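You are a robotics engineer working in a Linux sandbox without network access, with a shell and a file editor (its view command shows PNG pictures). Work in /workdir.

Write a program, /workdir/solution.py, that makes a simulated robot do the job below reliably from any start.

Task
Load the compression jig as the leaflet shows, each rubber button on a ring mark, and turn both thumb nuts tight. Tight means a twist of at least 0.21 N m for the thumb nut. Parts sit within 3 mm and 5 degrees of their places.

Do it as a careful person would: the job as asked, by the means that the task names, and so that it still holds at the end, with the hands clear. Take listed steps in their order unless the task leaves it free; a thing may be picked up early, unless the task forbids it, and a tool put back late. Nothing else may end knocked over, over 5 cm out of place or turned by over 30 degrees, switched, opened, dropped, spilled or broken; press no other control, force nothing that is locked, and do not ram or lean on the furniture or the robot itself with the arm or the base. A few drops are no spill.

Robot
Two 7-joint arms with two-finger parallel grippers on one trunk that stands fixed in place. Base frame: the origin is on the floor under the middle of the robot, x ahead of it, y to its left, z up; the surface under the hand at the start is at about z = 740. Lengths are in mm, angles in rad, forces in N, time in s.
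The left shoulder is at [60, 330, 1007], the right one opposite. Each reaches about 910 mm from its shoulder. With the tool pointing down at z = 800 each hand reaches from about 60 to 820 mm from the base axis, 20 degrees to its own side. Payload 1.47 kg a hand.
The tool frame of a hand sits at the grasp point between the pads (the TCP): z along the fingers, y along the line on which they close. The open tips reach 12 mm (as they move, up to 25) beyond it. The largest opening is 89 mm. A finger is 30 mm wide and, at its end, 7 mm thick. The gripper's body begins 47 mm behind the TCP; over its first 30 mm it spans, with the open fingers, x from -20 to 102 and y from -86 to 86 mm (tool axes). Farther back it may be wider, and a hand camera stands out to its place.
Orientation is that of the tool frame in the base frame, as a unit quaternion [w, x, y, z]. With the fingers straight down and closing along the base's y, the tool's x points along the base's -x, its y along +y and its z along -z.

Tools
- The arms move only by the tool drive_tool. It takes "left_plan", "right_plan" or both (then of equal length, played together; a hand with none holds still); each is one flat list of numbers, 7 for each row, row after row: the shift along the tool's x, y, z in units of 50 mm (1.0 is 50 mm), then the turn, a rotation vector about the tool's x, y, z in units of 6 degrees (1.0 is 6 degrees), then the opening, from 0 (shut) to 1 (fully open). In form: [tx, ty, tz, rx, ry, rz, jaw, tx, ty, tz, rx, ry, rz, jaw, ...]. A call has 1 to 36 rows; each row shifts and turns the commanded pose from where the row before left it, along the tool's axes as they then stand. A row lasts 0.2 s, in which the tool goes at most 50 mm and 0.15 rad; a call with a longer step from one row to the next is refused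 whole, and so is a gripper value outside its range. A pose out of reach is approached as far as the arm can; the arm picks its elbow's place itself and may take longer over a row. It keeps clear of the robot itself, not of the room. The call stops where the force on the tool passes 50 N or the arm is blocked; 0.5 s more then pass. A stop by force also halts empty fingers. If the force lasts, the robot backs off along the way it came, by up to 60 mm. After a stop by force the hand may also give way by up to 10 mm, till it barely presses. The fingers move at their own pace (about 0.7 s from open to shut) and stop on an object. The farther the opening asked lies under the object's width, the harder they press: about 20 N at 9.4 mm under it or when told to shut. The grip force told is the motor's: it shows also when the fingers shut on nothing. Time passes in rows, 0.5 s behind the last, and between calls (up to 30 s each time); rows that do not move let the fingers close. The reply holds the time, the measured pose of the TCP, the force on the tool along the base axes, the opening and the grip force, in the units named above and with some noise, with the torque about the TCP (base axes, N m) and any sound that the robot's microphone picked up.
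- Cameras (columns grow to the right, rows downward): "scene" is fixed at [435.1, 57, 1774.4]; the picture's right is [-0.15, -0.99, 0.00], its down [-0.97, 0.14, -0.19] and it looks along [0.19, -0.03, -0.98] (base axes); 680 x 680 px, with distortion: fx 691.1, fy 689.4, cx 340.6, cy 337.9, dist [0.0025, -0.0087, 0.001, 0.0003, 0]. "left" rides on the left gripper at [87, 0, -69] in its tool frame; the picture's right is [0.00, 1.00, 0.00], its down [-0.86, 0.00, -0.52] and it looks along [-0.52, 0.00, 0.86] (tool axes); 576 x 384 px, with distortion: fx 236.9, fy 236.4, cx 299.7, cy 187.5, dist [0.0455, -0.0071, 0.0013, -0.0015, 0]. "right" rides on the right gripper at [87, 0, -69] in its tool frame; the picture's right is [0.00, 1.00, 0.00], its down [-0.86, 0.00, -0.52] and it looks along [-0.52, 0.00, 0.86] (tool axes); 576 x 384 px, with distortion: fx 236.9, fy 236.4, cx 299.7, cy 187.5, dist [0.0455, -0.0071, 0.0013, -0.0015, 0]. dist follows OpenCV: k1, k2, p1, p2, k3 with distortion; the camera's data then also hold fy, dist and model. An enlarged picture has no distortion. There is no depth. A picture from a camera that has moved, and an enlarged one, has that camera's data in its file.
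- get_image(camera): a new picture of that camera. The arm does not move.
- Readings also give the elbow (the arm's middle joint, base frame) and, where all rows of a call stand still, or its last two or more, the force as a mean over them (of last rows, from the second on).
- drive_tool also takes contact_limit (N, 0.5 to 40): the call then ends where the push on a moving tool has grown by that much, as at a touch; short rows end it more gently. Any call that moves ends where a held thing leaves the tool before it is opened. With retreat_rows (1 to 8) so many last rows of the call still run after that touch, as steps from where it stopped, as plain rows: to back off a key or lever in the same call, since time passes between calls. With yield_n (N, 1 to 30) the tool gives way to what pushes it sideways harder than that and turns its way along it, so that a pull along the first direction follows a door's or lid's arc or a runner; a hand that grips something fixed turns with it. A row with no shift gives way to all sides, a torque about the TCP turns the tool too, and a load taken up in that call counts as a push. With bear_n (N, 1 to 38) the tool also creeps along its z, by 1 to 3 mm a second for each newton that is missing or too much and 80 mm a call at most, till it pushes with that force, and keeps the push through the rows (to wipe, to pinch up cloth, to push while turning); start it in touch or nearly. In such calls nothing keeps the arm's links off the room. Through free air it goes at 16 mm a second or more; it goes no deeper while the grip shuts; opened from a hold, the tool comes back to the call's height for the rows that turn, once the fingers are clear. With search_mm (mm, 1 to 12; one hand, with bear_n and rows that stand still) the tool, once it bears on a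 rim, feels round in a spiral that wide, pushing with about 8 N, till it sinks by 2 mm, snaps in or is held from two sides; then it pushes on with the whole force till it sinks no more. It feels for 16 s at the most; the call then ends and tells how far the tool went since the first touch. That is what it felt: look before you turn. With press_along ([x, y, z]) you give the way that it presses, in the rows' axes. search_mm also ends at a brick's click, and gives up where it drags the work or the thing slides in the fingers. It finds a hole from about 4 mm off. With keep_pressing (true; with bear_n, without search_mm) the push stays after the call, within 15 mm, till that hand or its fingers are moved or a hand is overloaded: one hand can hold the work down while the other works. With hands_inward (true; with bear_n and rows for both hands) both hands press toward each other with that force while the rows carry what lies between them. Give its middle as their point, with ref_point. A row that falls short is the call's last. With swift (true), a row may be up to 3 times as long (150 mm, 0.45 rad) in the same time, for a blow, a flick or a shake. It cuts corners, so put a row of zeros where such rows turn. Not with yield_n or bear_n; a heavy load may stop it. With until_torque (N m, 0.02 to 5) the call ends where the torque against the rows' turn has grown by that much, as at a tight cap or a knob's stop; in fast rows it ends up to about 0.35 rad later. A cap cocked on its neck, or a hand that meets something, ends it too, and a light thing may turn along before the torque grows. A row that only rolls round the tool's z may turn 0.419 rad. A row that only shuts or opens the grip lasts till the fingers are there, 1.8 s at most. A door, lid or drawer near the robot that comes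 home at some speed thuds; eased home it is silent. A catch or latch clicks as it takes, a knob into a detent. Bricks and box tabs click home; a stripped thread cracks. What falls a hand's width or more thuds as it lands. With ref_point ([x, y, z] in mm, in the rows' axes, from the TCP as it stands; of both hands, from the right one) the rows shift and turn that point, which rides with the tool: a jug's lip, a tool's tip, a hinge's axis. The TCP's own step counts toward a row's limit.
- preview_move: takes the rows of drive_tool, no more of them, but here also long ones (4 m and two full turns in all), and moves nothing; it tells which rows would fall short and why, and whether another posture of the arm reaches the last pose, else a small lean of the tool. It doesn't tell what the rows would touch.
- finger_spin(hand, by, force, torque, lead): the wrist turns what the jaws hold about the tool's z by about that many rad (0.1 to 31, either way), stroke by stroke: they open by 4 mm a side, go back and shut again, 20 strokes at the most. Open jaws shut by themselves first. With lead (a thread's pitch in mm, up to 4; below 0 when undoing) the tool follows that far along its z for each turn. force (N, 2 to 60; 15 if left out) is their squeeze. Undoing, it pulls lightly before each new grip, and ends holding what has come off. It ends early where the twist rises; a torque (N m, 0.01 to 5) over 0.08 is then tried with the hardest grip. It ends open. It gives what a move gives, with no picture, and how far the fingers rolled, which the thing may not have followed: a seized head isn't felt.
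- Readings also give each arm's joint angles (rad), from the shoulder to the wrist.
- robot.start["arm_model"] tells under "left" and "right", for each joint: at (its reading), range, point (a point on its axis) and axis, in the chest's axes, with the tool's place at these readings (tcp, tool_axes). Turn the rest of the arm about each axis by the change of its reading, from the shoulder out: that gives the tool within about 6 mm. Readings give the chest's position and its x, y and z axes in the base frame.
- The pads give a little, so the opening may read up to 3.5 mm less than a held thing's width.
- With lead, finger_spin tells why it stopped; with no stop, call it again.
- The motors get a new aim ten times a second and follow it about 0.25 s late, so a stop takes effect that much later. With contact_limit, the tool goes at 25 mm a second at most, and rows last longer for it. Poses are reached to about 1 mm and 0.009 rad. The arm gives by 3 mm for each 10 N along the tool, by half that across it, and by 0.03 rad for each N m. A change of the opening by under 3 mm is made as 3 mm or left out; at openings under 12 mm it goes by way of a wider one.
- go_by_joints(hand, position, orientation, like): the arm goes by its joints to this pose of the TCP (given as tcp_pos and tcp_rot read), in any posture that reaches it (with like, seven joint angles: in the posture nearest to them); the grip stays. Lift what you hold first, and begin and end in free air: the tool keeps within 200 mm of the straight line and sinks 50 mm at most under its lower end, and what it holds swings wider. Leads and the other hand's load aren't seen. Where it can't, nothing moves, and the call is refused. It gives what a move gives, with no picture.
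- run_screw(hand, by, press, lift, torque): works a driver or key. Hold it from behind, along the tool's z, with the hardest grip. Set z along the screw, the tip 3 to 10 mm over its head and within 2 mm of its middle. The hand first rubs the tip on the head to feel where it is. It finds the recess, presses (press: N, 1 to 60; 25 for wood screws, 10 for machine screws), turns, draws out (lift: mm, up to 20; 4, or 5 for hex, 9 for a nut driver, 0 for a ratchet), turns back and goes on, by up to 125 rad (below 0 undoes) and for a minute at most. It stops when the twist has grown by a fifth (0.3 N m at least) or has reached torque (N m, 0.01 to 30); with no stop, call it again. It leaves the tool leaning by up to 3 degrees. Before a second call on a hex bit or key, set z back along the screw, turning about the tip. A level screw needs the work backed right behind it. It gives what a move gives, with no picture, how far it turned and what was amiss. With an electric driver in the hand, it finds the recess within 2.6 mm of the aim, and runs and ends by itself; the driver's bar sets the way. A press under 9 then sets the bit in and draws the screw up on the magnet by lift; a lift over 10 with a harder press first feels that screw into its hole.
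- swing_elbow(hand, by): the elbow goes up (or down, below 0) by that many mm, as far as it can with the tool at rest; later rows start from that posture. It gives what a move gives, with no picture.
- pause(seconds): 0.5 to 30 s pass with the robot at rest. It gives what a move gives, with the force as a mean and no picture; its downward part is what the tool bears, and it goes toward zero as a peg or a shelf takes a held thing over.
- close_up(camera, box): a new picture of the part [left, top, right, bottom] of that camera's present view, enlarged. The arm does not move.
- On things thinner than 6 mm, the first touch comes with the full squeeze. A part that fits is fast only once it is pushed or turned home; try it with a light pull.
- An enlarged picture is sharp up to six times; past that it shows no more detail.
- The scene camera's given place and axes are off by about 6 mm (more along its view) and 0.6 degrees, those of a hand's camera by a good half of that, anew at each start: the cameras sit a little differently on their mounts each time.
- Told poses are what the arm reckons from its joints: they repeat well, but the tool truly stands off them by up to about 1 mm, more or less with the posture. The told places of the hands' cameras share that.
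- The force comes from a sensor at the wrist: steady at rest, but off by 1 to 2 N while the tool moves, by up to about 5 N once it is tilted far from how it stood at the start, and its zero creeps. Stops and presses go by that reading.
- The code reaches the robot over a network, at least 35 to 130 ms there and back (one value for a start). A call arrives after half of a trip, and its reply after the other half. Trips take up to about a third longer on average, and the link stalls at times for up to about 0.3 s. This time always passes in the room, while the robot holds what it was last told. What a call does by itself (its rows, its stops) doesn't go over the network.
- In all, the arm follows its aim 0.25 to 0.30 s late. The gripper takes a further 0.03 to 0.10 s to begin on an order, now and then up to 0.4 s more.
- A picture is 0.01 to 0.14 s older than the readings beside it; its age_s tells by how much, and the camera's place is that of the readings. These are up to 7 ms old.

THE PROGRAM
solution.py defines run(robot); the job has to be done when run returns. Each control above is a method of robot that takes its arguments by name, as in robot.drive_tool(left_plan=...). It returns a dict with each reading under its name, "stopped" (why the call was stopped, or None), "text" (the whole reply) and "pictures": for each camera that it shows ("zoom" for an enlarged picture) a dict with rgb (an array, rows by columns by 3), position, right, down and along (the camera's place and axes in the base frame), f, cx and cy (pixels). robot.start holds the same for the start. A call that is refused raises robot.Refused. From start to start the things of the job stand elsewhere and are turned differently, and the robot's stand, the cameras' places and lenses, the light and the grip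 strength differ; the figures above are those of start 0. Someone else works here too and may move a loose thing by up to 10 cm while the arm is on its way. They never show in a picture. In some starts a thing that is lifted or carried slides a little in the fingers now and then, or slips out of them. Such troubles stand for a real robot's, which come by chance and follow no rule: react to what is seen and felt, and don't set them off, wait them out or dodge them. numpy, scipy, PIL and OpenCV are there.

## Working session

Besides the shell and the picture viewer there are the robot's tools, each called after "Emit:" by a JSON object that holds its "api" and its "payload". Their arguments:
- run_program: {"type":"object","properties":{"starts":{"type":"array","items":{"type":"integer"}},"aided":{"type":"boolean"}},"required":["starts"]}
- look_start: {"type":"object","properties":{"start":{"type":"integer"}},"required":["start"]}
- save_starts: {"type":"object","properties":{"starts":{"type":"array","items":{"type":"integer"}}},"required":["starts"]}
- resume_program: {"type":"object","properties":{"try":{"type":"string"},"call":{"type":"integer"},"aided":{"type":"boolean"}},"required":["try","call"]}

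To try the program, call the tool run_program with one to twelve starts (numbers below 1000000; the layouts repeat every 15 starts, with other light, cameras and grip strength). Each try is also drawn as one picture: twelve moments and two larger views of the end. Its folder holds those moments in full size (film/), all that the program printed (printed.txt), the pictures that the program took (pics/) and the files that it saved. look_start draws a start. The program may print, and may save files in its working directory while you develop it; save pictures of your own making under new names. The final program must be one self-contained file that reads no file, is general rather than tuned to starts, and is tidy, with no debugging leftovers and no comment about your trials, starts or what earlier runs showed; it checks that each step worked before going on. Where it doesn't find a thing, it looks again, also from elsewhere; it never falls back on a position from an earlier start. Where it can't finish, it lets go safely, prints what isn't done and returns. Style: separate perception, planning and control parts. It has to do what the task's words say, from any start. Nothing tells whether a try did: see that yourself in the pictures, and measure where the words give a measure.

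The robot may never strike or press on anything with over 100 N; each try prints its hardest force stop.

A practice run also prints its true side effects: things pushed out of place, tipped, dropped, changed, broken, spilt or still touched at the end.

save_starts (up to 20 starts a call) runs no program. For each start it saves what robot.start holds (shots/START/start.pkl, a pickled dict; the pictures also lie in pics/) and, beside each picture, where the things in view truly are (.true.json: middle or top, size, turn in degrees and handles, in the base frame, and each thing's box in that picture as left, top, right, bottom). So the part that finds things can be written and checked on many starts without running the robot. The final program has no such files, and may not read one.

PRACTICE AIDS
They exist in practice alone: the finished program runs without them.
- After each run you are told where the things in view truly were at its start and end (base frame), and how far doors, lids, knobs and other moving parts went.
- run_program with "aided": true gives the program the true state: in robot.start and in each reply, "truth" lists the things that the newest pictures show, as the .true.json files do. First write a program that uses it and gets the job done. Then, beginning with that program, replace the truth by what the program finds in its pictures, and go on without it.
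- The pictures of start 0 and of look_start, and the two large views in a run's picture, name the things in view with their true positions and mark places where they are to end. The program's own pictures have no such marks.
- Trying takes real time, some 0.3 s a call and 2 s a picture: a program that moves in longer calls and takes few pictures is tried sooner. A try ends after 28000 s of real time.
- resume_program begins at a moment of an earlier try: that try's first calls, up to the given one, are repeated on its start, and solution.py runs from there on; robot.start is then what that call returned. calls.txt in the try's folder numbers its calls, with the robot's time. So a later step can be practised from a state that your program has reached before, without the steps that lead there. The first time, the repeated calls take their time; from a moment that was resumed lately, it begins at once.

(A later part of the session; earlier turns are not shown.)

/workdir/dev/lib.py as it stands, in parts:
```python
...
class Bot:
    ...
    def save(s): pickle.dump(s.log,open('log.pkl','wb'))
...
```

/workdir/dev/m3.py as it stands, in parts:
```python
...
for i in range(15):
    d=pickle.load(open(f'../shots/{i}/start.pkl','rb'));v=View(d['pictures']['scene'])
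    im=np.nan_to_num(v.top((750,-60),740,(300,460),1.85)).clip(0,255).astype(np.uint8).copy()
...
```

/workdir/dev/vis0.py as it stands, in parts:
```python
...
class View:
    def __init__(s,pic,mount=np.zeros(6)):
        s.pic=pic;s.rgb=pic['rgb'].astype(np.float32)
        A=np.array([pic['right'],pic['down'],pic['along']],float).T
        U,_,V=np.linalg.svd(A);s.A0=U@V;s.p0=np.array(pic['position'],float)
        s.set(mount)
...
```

View /workdir/pics/a.png

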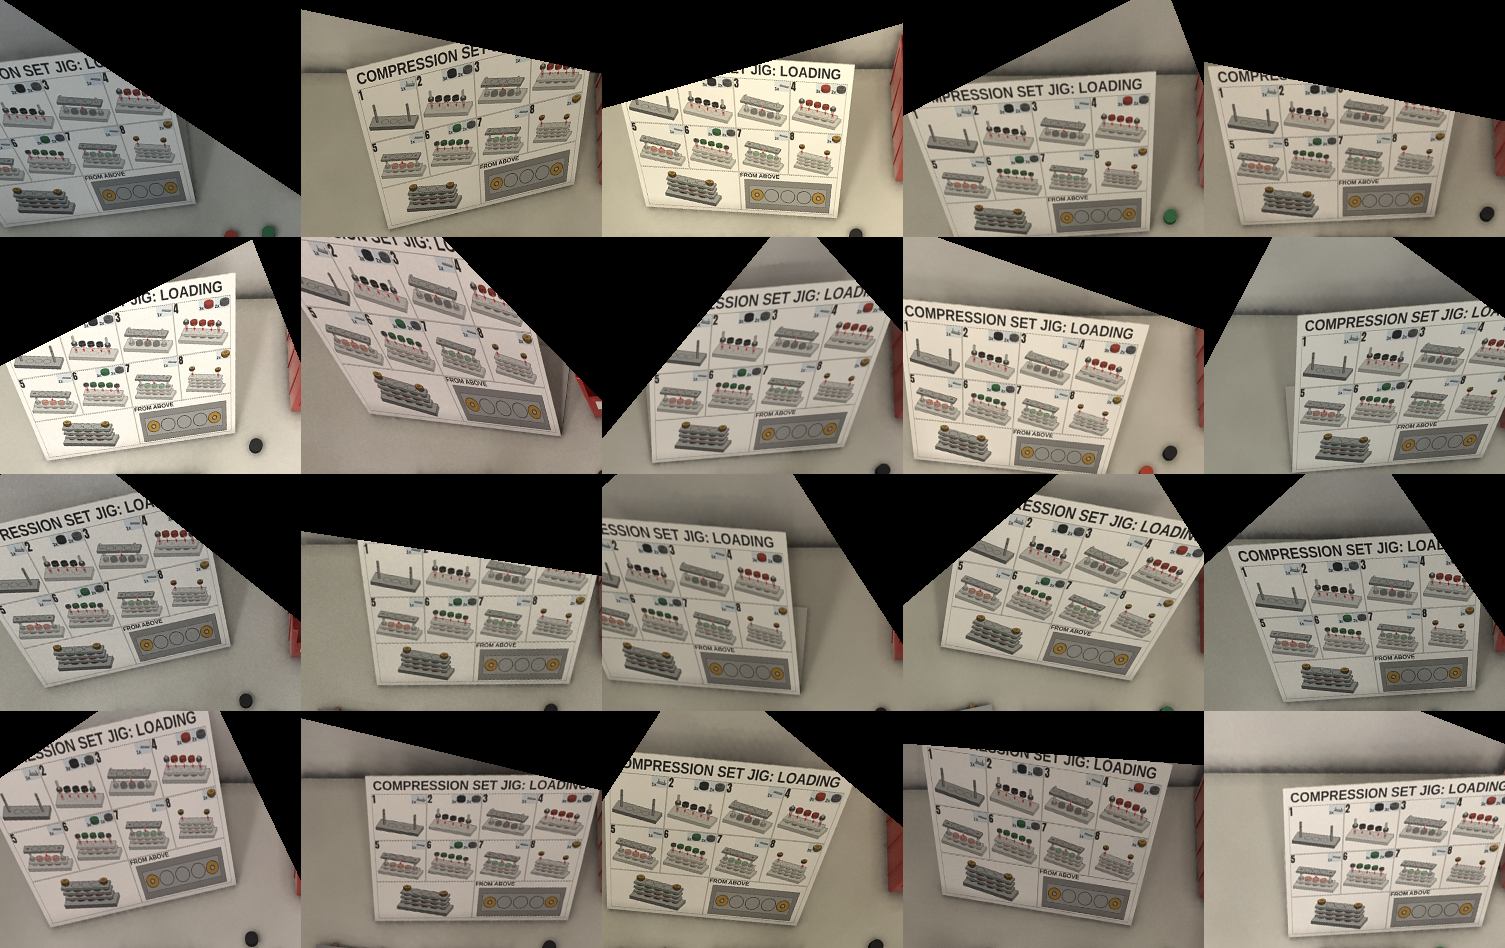

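```bash
mkdir -p /workdir/src; cd /workdir/src; cat > a_head.py <<'EOF'
"""Load the compression jig as its leaflet shows and tighten both thumb nuts.

The file has four parts: perception (pictures to poses), planning (poses to
postures and paths), control (postures to robot calls) and the job itself.
Lengths are in mm and forces in N; headings and leans are in degrees.
"""
from dataclasses import dataclass, field, replace

import cv2
import numpy as np
from scipy import ndimage
from scipy.optimize import least_squares
from scipy.spatial.transform import Rotation

# ---------------------------------------------------------------------------
# The kit and the robot
# ---------------------------------------------------------------------------

LAYERS = ("black", "red", "green")      # the leaflet's order, from the base up
TABLE = 740.0
UP = np.array([0.0, 0.0, 1.0])


@dataclass(frozen=True)
class Shape:
    """Size of a round part; face and bore are the radii of its flat top."""
    radius: float
    height: float
    face: float
    bore: float = 0.0


BUTTON = Shape(14.5, 12.5, 14.3)
SHAPES = {"black": BUTTON, "red": BUTTON, "green": BUTTON,
          "spacer": Shape(12.0, 9.4, 11.4, 6.2),
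          "nut": Shape(15.0, 17.0, 14.2, 5.25)}
KIT = {"black": 3, "red": 3, "green": 3, "spacer": 6, "nut": 2, "plate": 3}

BASE_SIZE = (200.0, 76.0, 16.0)
PLATE_SIZE = (180.0, 46.0, 8.0)
RACK_HEIGHT = 14.0
MARK_RADIUS = 16.2
MARKS = (-38.0, 0.0, 38.0)              # along the base or a plate
STUDS = (-72.0, 72.0)
STUD_RADIUS = 5.0
STUD_LENGTH = 73.5                      # above the base's top
PLATE_BORE = 6.0


def unit(degrees):
    """Level unit vector with this bearing."""
    angle = np.radians(degrees)
    return np.array([np.cos(angle), np.sin(angle), 0.0])


def bearing(vector):
    return float(np.degrees(np.arctan2(vector[1], vector[0])))


def wrap(degrees, period=360.0):
    return (degrees + period / 2) % period - period / 2


def apart(a, b):
    """Level distance between two points."""
    return float(np.hypot(a[0] - b[0], a[1] - b[1]))


def at_height(point, z):
    return np.array([point[0], point[1], z], float)


def turn(vector):
    return Rotation.from_rotvec(vector).as_matrix()


def turn_vector(matrix):
    return Rotation.from_matrix(matrix).as_rotvec()


@dataclass(frozen=True, eq=False)
class Pose:
    """A place and the axes (as columns) of a frame."""
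    p: np.ndarray
    R: np.ndarray = field(default_factory=lambda: np.eye(3))

    @staticmethod
    def level(point, yaw=0.0):
        return Pose(np.array(point, float), turn(UP * np.radians(yaw)))

    @property
    def yaw(self):
        return bearing(self.R[:, 0])

    @property
    def tilt(self):
        return float(np.degrees(np.arccos(np.clip(self.R[2, 2], -1, 1))))

    def __matmul__(self, other):
        return Pose(self.p + self.R @ other.p, self.R @ other.R)

    def inverse(self):
        return Pose(-self.R.T @ self.p, self.R.T)

    def shifted(self, shift):
        return Pose(self.p + shift, self.R)

    def to_world(self, points):
        return self.p + np.asarray(points, float) @ self.R.T

    def to_local(self, points):
        return (np.asarray(points, float) - self.p) @ self.R

    def along(self, distance, above=0.0):
        return self.to_world([distance, 0.0, above])


@dataclass(eq=False)
class Thing:
    """A part as it was last seen; its pose is the middle of its top face."""
    kind: str
    pose: Pose
    score: float = 1.0

    @property
    def p(self):
        return self.pose.p


EOF
cat > b_view.py <<'EOF'
# ---------------------------------------------------------------------------
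# Perception
# ---------------------------------------------------------------------------

class View:
    """A picture and its camera, corrected by the error of the camera's mount."""

    def __init__(self, picture, mount=np.zeros(6)):
        self.rgb = picture["rgb"].astype(np.float32)
        left, _, right = np.linalg.svd(np.array([picture[k] for k in ("right", "down", "along")], float).T)
        self.told = Pose(np.array(picture["position"], float), left @ right)
        self.focal = np.array([picture["f"], picture.get("fy", picture["f"])], float)
        self.centre = np.array([picture["cx"], picture["cy"]], float) - 0.5
        self.dist = np.array(picture.get("dist", np.zeros(5)), float)
        self.remount(mount)

    def remount(self, mount):
        self.camera = self.told @ Pose(mount[:3], turn(mount[3:]))

    def project(self, points):
        local = self.camera.to_local(points)
        depth = np.maximum(local[..., 2], 1e-3)
        x, y = np.clip(local[..., 0] / depth, -2, 2), np.clip(local[..., 1] / depth, -2, 2)
        k1, k2, p1, p2, k3 = self.dist
        r2 = x * x + y * y
        gain = 1 + r2 * (k1 + r2 * (k2 + r2 * k3))
        bent = (x * gain + 2 * p1 * x * y + p2 * (r2 + 2 * x * x),
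                y * gain + 2 * p2 * x * y + p1 * (r2 + 2 * y * y))
        return np.stack(bent, -1) * self.focal + self.centre

    def sample(self, points):
        """Colours at a two-dimensional array of points; NaN where they are not in sight."""
        pixels = self.project(points).astype(np.float32)
        return cv2.remap(self.rgb, pixels[..., 0], pixels[..., 1], cv2.INTER_LINEAR,
                         borderValue=(np.nan,) * 3)

    def hide(self, solids):
        """Blank what these convex solids, given by their corners, cover."""
        mask = np.zeros(self.rgb.shape[:2], np.uint8)
        for corners in solids:
            cv2.fillConvexPoly(mask, cv2.convexHull(np.round(self.project(corners)).astype(np.int32)), 1)
        self.rgb[mask > 0] = np.nan

    def lift(self, point, z):
        """The point at height z on the line of sight through a point."""
        ray = point - self.camera.p
        return self.camera.p + ray * (z - self.camera.p[2]) / ray[2]

    def pixel_size(self, point):
        return float(self.camera.to_local(point)[2] / self.focal[0])


class Grid:
    """A level raster; rows run along x and columns along y."""

    def __init__(self, middle, half, step=1.0):
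        self.step = step
        counts = np.round(np.broadcast_to(half, 2) / step).astype(int)
        self.corner = np.array(middle[:2], float) - counts * step
        self.shape = tuple(2 * counts + 1)

    def points(self, z):
        x, y = (self.corner[k] + self.step * np.arange(self.shape[k]) for k in (0, 1))
        return np.stack(np.broadcast_arrays(x[:, None], y[None, :], z), -1)

    def point(self, cell, z):
        return at_height(self.corner + self.step * np.array(cell), z)

    def read(self, image, points):
        cells = np.round((np.asarray(points)[..., :2] - self.corner) / self.step).astype(int)
        cells = np.clip(cells, 0, np.array(self.shape) - 1)
        return image[cells[..., 0], cells[..., 1]]

    def offsets(self, radius):
        n = int(np.ceil(radius / self.step))
        return np.mgrid[-n:n + 1, -n:n + 1] * self.step

    def band_mean(self, image, inner, outer):
        """For each cell, the mean of the image over a band round it."""
        distance = np.hypot(*self.offsets(outer))
        kernel = ((distance >= inner) & (distance <= outer)).astype(np.float32)
        return cv2.filter2D(image.astype(np.float32), -1, kernel / kernel.sum())

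    def circle_score(self, edges, radius):
        """For each cell, how well the edges run along a circle round it (1 at best)."""
        dx, dy = self.offsets(radius + 2 * self.step)
        band = np.exp(-0.5 * ((np.hypot(dx, dy) - radius) / (0.6 * self.step)) ** 2)
        kernel = band / band.sum() * np.exp(2j * np.arctan2(dy, dx))
        return sum(cv2.filter2D(part(edges).astype(np.float32), -1, part(kernel).astype(np.float32))
                   for part in (np.real, np.imag))

    def peaks(self, score, least, spacing):
        """Cells where the score has a local peak, the best first."""
        size = 2 * int(spacing / self.step) + 1
        cells = np.argwhere((score >= least) & (score == ndimage.maximum_filter(score, size)))
        kept = []
        for cell in sorted(map(tuple, cells), key=lambda c: -score[c]):
            if all(apart(cell, other) * self.step > spacing for other in kept):
                kept.append(cell)
        return kept


def tone(rgb):
    """Brightness on a scale where a step's size does not depend on the exposure."""
    return np.log(np.maximum(rgb, 0) + 12.0)


def slopes(image, sigma):
    return [ndimage.gaussian_filter(image, (sigma, sigma, 0), order=order, truncate=2.5)
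            for order in ((1, 0, 0), (0, 1, 0))]


def edge_field(rgb, sigma=0.8, faint=0.02):
    """Edge directions as complex numbers of twice their angle, of length near 1 on any clear edge."""
    gx, gy = slopes(tone(rgb), sigma)
    doubled = ((gx + 1j * gy) ** 2).mean(-1)
    return np.nan_to_num(doubled / ((gx ** 2 + gy ** 2).mean(-1) + faint ** 2))


def line_field(rgb, sigma=1.0, faint=0.01):
    """The same for thin dark lines."""
    grey = tone(rgb).mean(-1)
    xx, xy, yy = (ndimage.gaussian_filter(grey, sigma, order=order, truncate=3)
                  for order in ((2, 0), (1, 1), (0, 2)))
    doubled = xx - yy + 2j * xy
    return np.nan_to_num(doubled / (abs(doubled) + faint) * (xx + yy > 0))


def table_colour(rgb):
    """The prevailing colour of a top-down picture of the bench."""
    colours = rgb[::3, ::3].reshape(-1, 3)
    colours = colours[np.isfinite(colours[:, 0])]
    if len(colours) < 20:
        return np.full(3, 128.0)
    grey = colours.mean(1)
    return np.maximum(np.median(colours[grey >= np.percentile(grey, 40)], axis=0), 1.0)


def colour_masks(rgb, white):
    """Where each coloured kind of part shows, given the bench's colour."""
    r, g, b = np.moveaxis(np.nan_to_num(rgb / white, nan=1.0), -1, 0)
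    green = (g > 1.3 * r) & (g > 1.08 * b)
    red = (r > 1.75 * g) & (b > 0.55 * g)
    brass = (b < 0.55 * g) & (r > 0.95 * g) & (r < 1.75 * g)
    black = (np.maximum(np.maximum(r, g), b) < 0.40) & ~(green | red | brass)
    return {"black": black, "red": red, "green": green, "nut": brass}


def find_round_parts(view, grid, floor, white):
    """Buttons, nuts and spacers that stand at the height floor."""
    found = []
    middle = floor + 0.6 * BUTTON.height
    rgb = view.sample(grid.points(middle))
    masks = colour_masks(rgb, white)
    for kind, mask in masks.items():
        shape = SHAPES[kind]
        score = (grid.band_mean(mask, shape.bore and shape.bore + 3, shape.radius - 1)
                 - grid.band_mean(mask, shape.radius + 3, shape.radius + 9))
        for cell in grid.peaks(ndimage.gaussian_filter(score, 1.0), 0.6, 20):
            point = view.lift(grid.point(cell, middle), floor + 0.55 * shape.height)
            found.append(Thing(kind, Pose(at_height(point, floor + shape.height)), float(score[cell])))
    shape = SHAPES["spacer"]
    top = floor + shape.height
    edges = edge_field(view.sample(grid.points(top)))
    rim, bore = (grid.circle_score(edges, radius) for radius in (shape.radius - 0.3, shape.bore))
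    score = np.sqrt(np.maximum(rim, 0) * np.maximum(bore, 0))
    for cell in grid.peaks(score, 0.35, 18):
        point = grid.point(cell, top)
        if all(apart(point, other.p) > 18 for other in found):
            found.append(Thing("spacer", Pose(point), float(score[cell])))
    return found


def find_marked_bars(view, grid, z):
    """The base and the plates, by their rows of three ring marks at about the height z."""
    rgb = view.sample(grid.points(z))
    rings = grid.circle_score(line_field(rgb), MARK_RADIUS)
    holes = ndimage.maximum_filter(grid.circle_score(edge_field(rgb), PLATE_BORE), 5)
    marks = [grid.point(cell, z) for cell in grid.peaks(rings, 0.2, 15)]
    rows = []
    for i, first in enumerate(marks):
        for last in marks[:i]:
            pose = Pose.level((first + last) / 2, bearing(last - first) % 180)
            if abs(apart(first, last) - 2 * MARKS[2]) < 4:
                score = min(grid.read(rings, pose.along(mark)) for mark in MARKS)
                bored = min(grid.read(holes, pose.along(stud)) for stud in STUDS)
                rows.append(Thing("plate" if bored > 0.45 else "base", pose, float(score)))
    found = []
    for row in sorted(rows, key=lambda thing: -thing.score):
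        if row.score > 0.12 and all(apart(row.p, other.p) > 44 for other in found):
            found.append(row)
    return found


def bare_bench(rgb, white):
    """The bench's free surface: the largest smooth patch of its colour."""
    gx, gy = slopes(tone(rgb), 1.2)
    relative = cv2.blur(rgb, (5, 5)) / white
    grey = relative.mean(-1)
    plain = (np.hypot(gx.mean(-1), gy.mean(-1)) < 0.022) & (np.ptp(relative, axis=-1) < 0.09 * grey)
    labels, count = ndimage.label(ndimage.binary_opening(plain & (grey > 0.6) & (grey < 1.25), iterations=3))
    sizes = np.bincount(labels.ravel(), minlength=2)[1:]
    return labels == 1 + sizes.argmax()


EOF
cat > ../dev/t1.py <<'EOF'
import pickle,json,sys,glob,time
exec(open('/workdir/src/a_head.py').read()+open('/workdir/src/b_view.py').read())
from PIL import Image
from collections import Counter
np.set_printoptions(precision=2,suppress=True,linewidth=160)
T=[]
ids=list(range(15))+list(range(1000,1015))+list(range(2015,2020))
for i in ids:
    d=pickle.load(open(f'/workdir/shots/{i}/start.pkl','rb'));v=View(d['pictures']['scene'])
    t=time.time()
    g=Grid((700,-40),(260,440))
    rgb=v.sample(g.points(TABLE));white=table_colour(v.sample(Grid((670,-40),(150,330),2).points(TABLE)))
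    bare=bare_bench(rgb,white)
    F=find_round_parts(v,g,TABLE,white)+find_marked_bars(v,g,TABLE+20)
    sur=g.band_mean(bare,22,40)
    F=[f for f in F if f.kind in('plate','base') or g.read(sur,f.p)>.1]
    c=Counter(f.kind for f in F)
    bad={k:c[k] for k in list(KIT)+['base'] if c[k]!=KIT.get(k,1)}
    print(i,bad,{k:round(min(f.score for f in F if f.kind==k),2) for k in c},round(time.time()-t,1))
    im=np.nan_to_num(rgb).clip(0,255).astype(np.uint8).copy();im[bare]=im[bare]*np.array([.7,.8,1.])
    for f in F:
        a,b=((f.p[:2]-g.corner)).astype(int);cv2.circle(im,(b,a),20,(255,0,255),2);cv2.putText(im,f.kind[:2]+'%.1f'%f.score,(b-20,a-20),0,.7,(255,255,0),2)
    cv2.putText(im,str(i),(10,30),0,1,(255,0,0),2)
    if bad or len(T)<2: T.append(cv2.resize(im,(500,296),interpolation=cv2.INTER_AREA))
T=T[:12]
while len(T)%3: T.append(T[0]*0)
Image.fromarray(np.vstack([np.hstack(T[k:k+3]) for k in range(0,len(T),3)])).save('/workdir/pics/a.png')
EOF
python3 ../dev/t1.py
```

```text
0 {'black': 8, 'spacer': 7, 'base': 5} {'black': 0.62, 'red': 1.0, 'green': 1.0, 'nut': 0.95, 'spacer': 0.35, 'plate': 0.61, 'base': 0.13} 0.8
1 {'red': 4, 'base': 4} {'black': 1.0, 'red': 0.8, 'green': 1.0, 'nut': 0.98, 'spacer': 0.85, 'plate': 0.67, 'base': 0.18} 0.8
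2 {'black': 6, 'red': 4, 'base': 3} {'black': 0.63, 'red': 0.63, 'green': 1.0, 'nut': 0.98, 'spacer': 0.75, 'plate': 0.69, 'base': 0.16} 0.8
3 {'black': 4, 'red': 4, 'spacer': 5, 'base': 4} {'black': 0.74, 'red': 0.77, 'green': 1.0, 'nut': 0.98, 'spacer': 0.8, 'plate': 0.62, 'base': 0.12} 0.8
4 {'black': 6, 'red': 5, 'base': 4} {'black': 0.61, 'red': 0.66, 'green': 1.0, 'nut': 0.98, 'spacer': 0.76, 'plate': 0.56, 'base': 0.13} 0.8
5 {'black': 4, 'red': 4, 'plate': 2, 'base': 5} {'black': 0.63, 'red': 0.73, 'green': 1.0, 'nut': 0.99, 'spacer': 0.8, 'base': 0.17, 'plate': 0.58} 0.9
6 {'black': 5, 'green': 2, 'plate': 2, 'base': 2} {'black': 0.68, 'red': 1.0, 'green': 1.0, 'nut': 0.99, 'spacer': 0.43, 'base': 0.15, 'plate': 0.4} 0.8
7 {'black': 4, 'spacer': 7} {'black': 0.67, 'red': 1.0, 'green': 1.0, 'nut': 0.98, 'spacer': 0.38, 'plate': 0.4, 'base': 0.58} 0.8
8 {'black': 4, 'red': 4, 'base': 2} {'black': 0.65, 'red': 0.72, 'green': 1.0, 'nut': 0.99, 'spacer': 0.79, 'base': 0.29, 'plate': 0.62} 0.8
9 {'black': 6, 'red': 4, 'base': 4} {'black': 0.63, 'red': 0.73, 'green': 1.0, 'nut': 0.97, 'spacer': 0.8, 'plate': 0.61, 'base': 0.14} 0.8
10 {'red': 5, 'base': 3} {'black': 1.0, 'red': 0.62, 'green': 1.0, 'nut': 0.94, 'spacer': 0.83, 'plate': 0.54, 'base': 0.13} 0.7
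11 {'black': 4, 'red': 4, 'base': 6} {'black': 0.77, 'red': 0.65, 'green': 1.0, 'nut': 0.98, 'spacer': 0.81, 'plate': 0.66, 'base': 0.14} 0.7
12 {'black': 4, 'spacer': 8, 'base': 5} {'black': 0.7, 'red': 1.0, 'green': 1.0, 'nut': 0.97, 'spacer': 0.36, 'plate': 0.4, 'base': 0.13} 0.8
13 {'spacer': 7, 'nut': 1} {'black': 1.0, 'red': 1.0, 'green': 1.0, 'nut': 0.99, 'spacer': 0.66, 'plate': 0.52, 'base': 0.63} 0.8
14 {'black': 5, 'red': 5, 'plate': 4} {'black': 0.69, 'red': 0.65, 'green': 1.0, 'nut': 0.98, 'spacer': 0.81, 'plate': 0.29, 'base': 0.63} 0.8
1000 {'black': 4, 'spacer': 7} {'black': 0.68, 'red': 1.0, 'green': 1.0, 'nut': 0.98, 'spacer': 0.37, 'base': 0.71, 'plate': 0.53} 0.7
1001 {'black': 4, 'red': 4, 'spacer': 7, 'base': 3} {'black': 0.82, 'red': 0.61, 'green': 1.0, 'nut': 1.0, 'spacer': 0.37, 'plate': 0.57, 'base': 0.15} 0.8
1002 {'black': 5, 'red': 4, 'base': 2} {'black': 0.63, 'red': 0.74, 'green': 1.0, 'nut': 0.98, 'spacer': 0.84, 'plate': 0.55, 'base': 0.12} 0.8
1003 {'black': 5, 'red': 4, 'base': 3} {'black': 0.64, 'red': 0.98, 'green': 1.0, 'nut': 0.97, 'spacer': 0.84, 'plate': 0.52, 'base': 0.15} 0.8
1004 {'black': 4, 'red': 4, 'base': 4} {'black': 0.74, 'red': 0.73, 'green': 1.0, 'nut': 0.97, 'spacer': 0.81, 'plate': 0.59, 'base': 0.13} 0.7
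1005 {'red': 4, 'base': 3} {'black': 1.0, 'red': 0.73, 'green': 1.0, 'nut': 0.96, 'spacer': 0.74, 'plate': 0.64, 'base': 0.15} 0.7
1006 {'spacer': 7} {'black': 0.72, 'red': 1.0, 'green': 1.0, 'nut': 1.0, 'spacer': 0.35, 'plate': 0.25, 'base': 0.52} 0.8
1007 {'black': 4, 'red': 4, 'spacer': 7, 'base': 4} {'black': 0.72, 'red': 0.81, 'green': 1.0, 'nut': 0.99, 'spacer': 0.36, 'plate': 0.67, 'base': 0.13} 0.8
1008 {'black': 6, 'base': 2} {'black': 0.65, 'red': 1.0, 'green': 1.0, 'nut': 0.97, 'spacer': 0.82, 'plate': 0.51, 'base': 0.14} 0.8
1009 {'black': 4, 'base': 5} {'black': 0.64, 'red': 1.0, 'green': 1.0, 'nut': 1.0, 'spacer': 0.84, 'plate': 0.66, 'base': 0.12} 0.9
1010 {'base': 5} {'black': 1.0, 'red': 0.99, 'green': 1.0, 'nut': 0.96, 'spacer': 0.79, 'plate': 0.55, 'base': 0.15} 0.8
1011 {'black': 5, 'red': 5, 'spacer': 7, 'base': 4} {'black': 0.64, 'red': 0.64, 'green': 1.0, 'nut': 0.97, 'spacer': 0.36, 'plate': 0.44, 'base': 0.15} 0.9
1012 {'black': 4, 'spacer': 7, 'base': 2} {'black': 0.67, 'red': 1.0, 'green': 1.0, 'nut': 0.98, 'spacer': 0.36, 'base': 0.26, 'plate': 0.24} 0.9
1013 {'red': 5} {'black': 0.99, 'red': 0.66, 'green': 0.99, 'nut': 0.99, 'spacer': 0.81, 'plate': 0.65, 'base': 0.63} 0.8
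1014 {'black': 4, 'red': 5} {'black': 0.67, 'red': 0.74, 'green': 1.0, 'nut': 0.98, 'spacer': 0.8, 'plate': 0.65, 'base': 0.69} 1.0
2015 {'black': 5, 'red': 4, 'base': 2} {'black': 0.64, 'red': 0.64, 'green': 1.0, 'nut': 0.98, 'spacer': 0.72, 'plate': 0.32, 'base': 0.14} 0.7
2016 {'black': 5, 'red': 5, 'base': 3} {'black': 0.69, 'red': 0.66, 'green': 1.0, 'nut': 0.94, 'spacer': 0.8, 'plate': 0.52, 'base': 0.14} 0.8
2017 {'black': 5, 'red': 4, 'base': 4} {'black': 0.64, 'red': 0.64, 'green': 1.0, 'nut': 0.98, 'spacer': 0.85, 'plate': 0.58, 'base': 0.16} 0.8
2018 {'black': 7, 'red': 4, 'base': 5} {'black': 0.61, 'red': 0.64, 'green': 1.0, 'nut': 0.98, 'spacer': 0.75, 'plate': 0.65, 'base': 0.13} 0.8
2019 {'black': 5, 'red': 4, 'plate': 2, 'base': 2} {'black': 0.71, 'red': 0.72, 'green': 1.0, 'nut': 0.96, 'spacer': 0.52, 'base': 0.23, 'plate': 0.48} 0.8<string>:246: RuntimeWarning: invalid value encountered in divide
<string>:255: RuntimeWarning: invalid value encountered in divide
```

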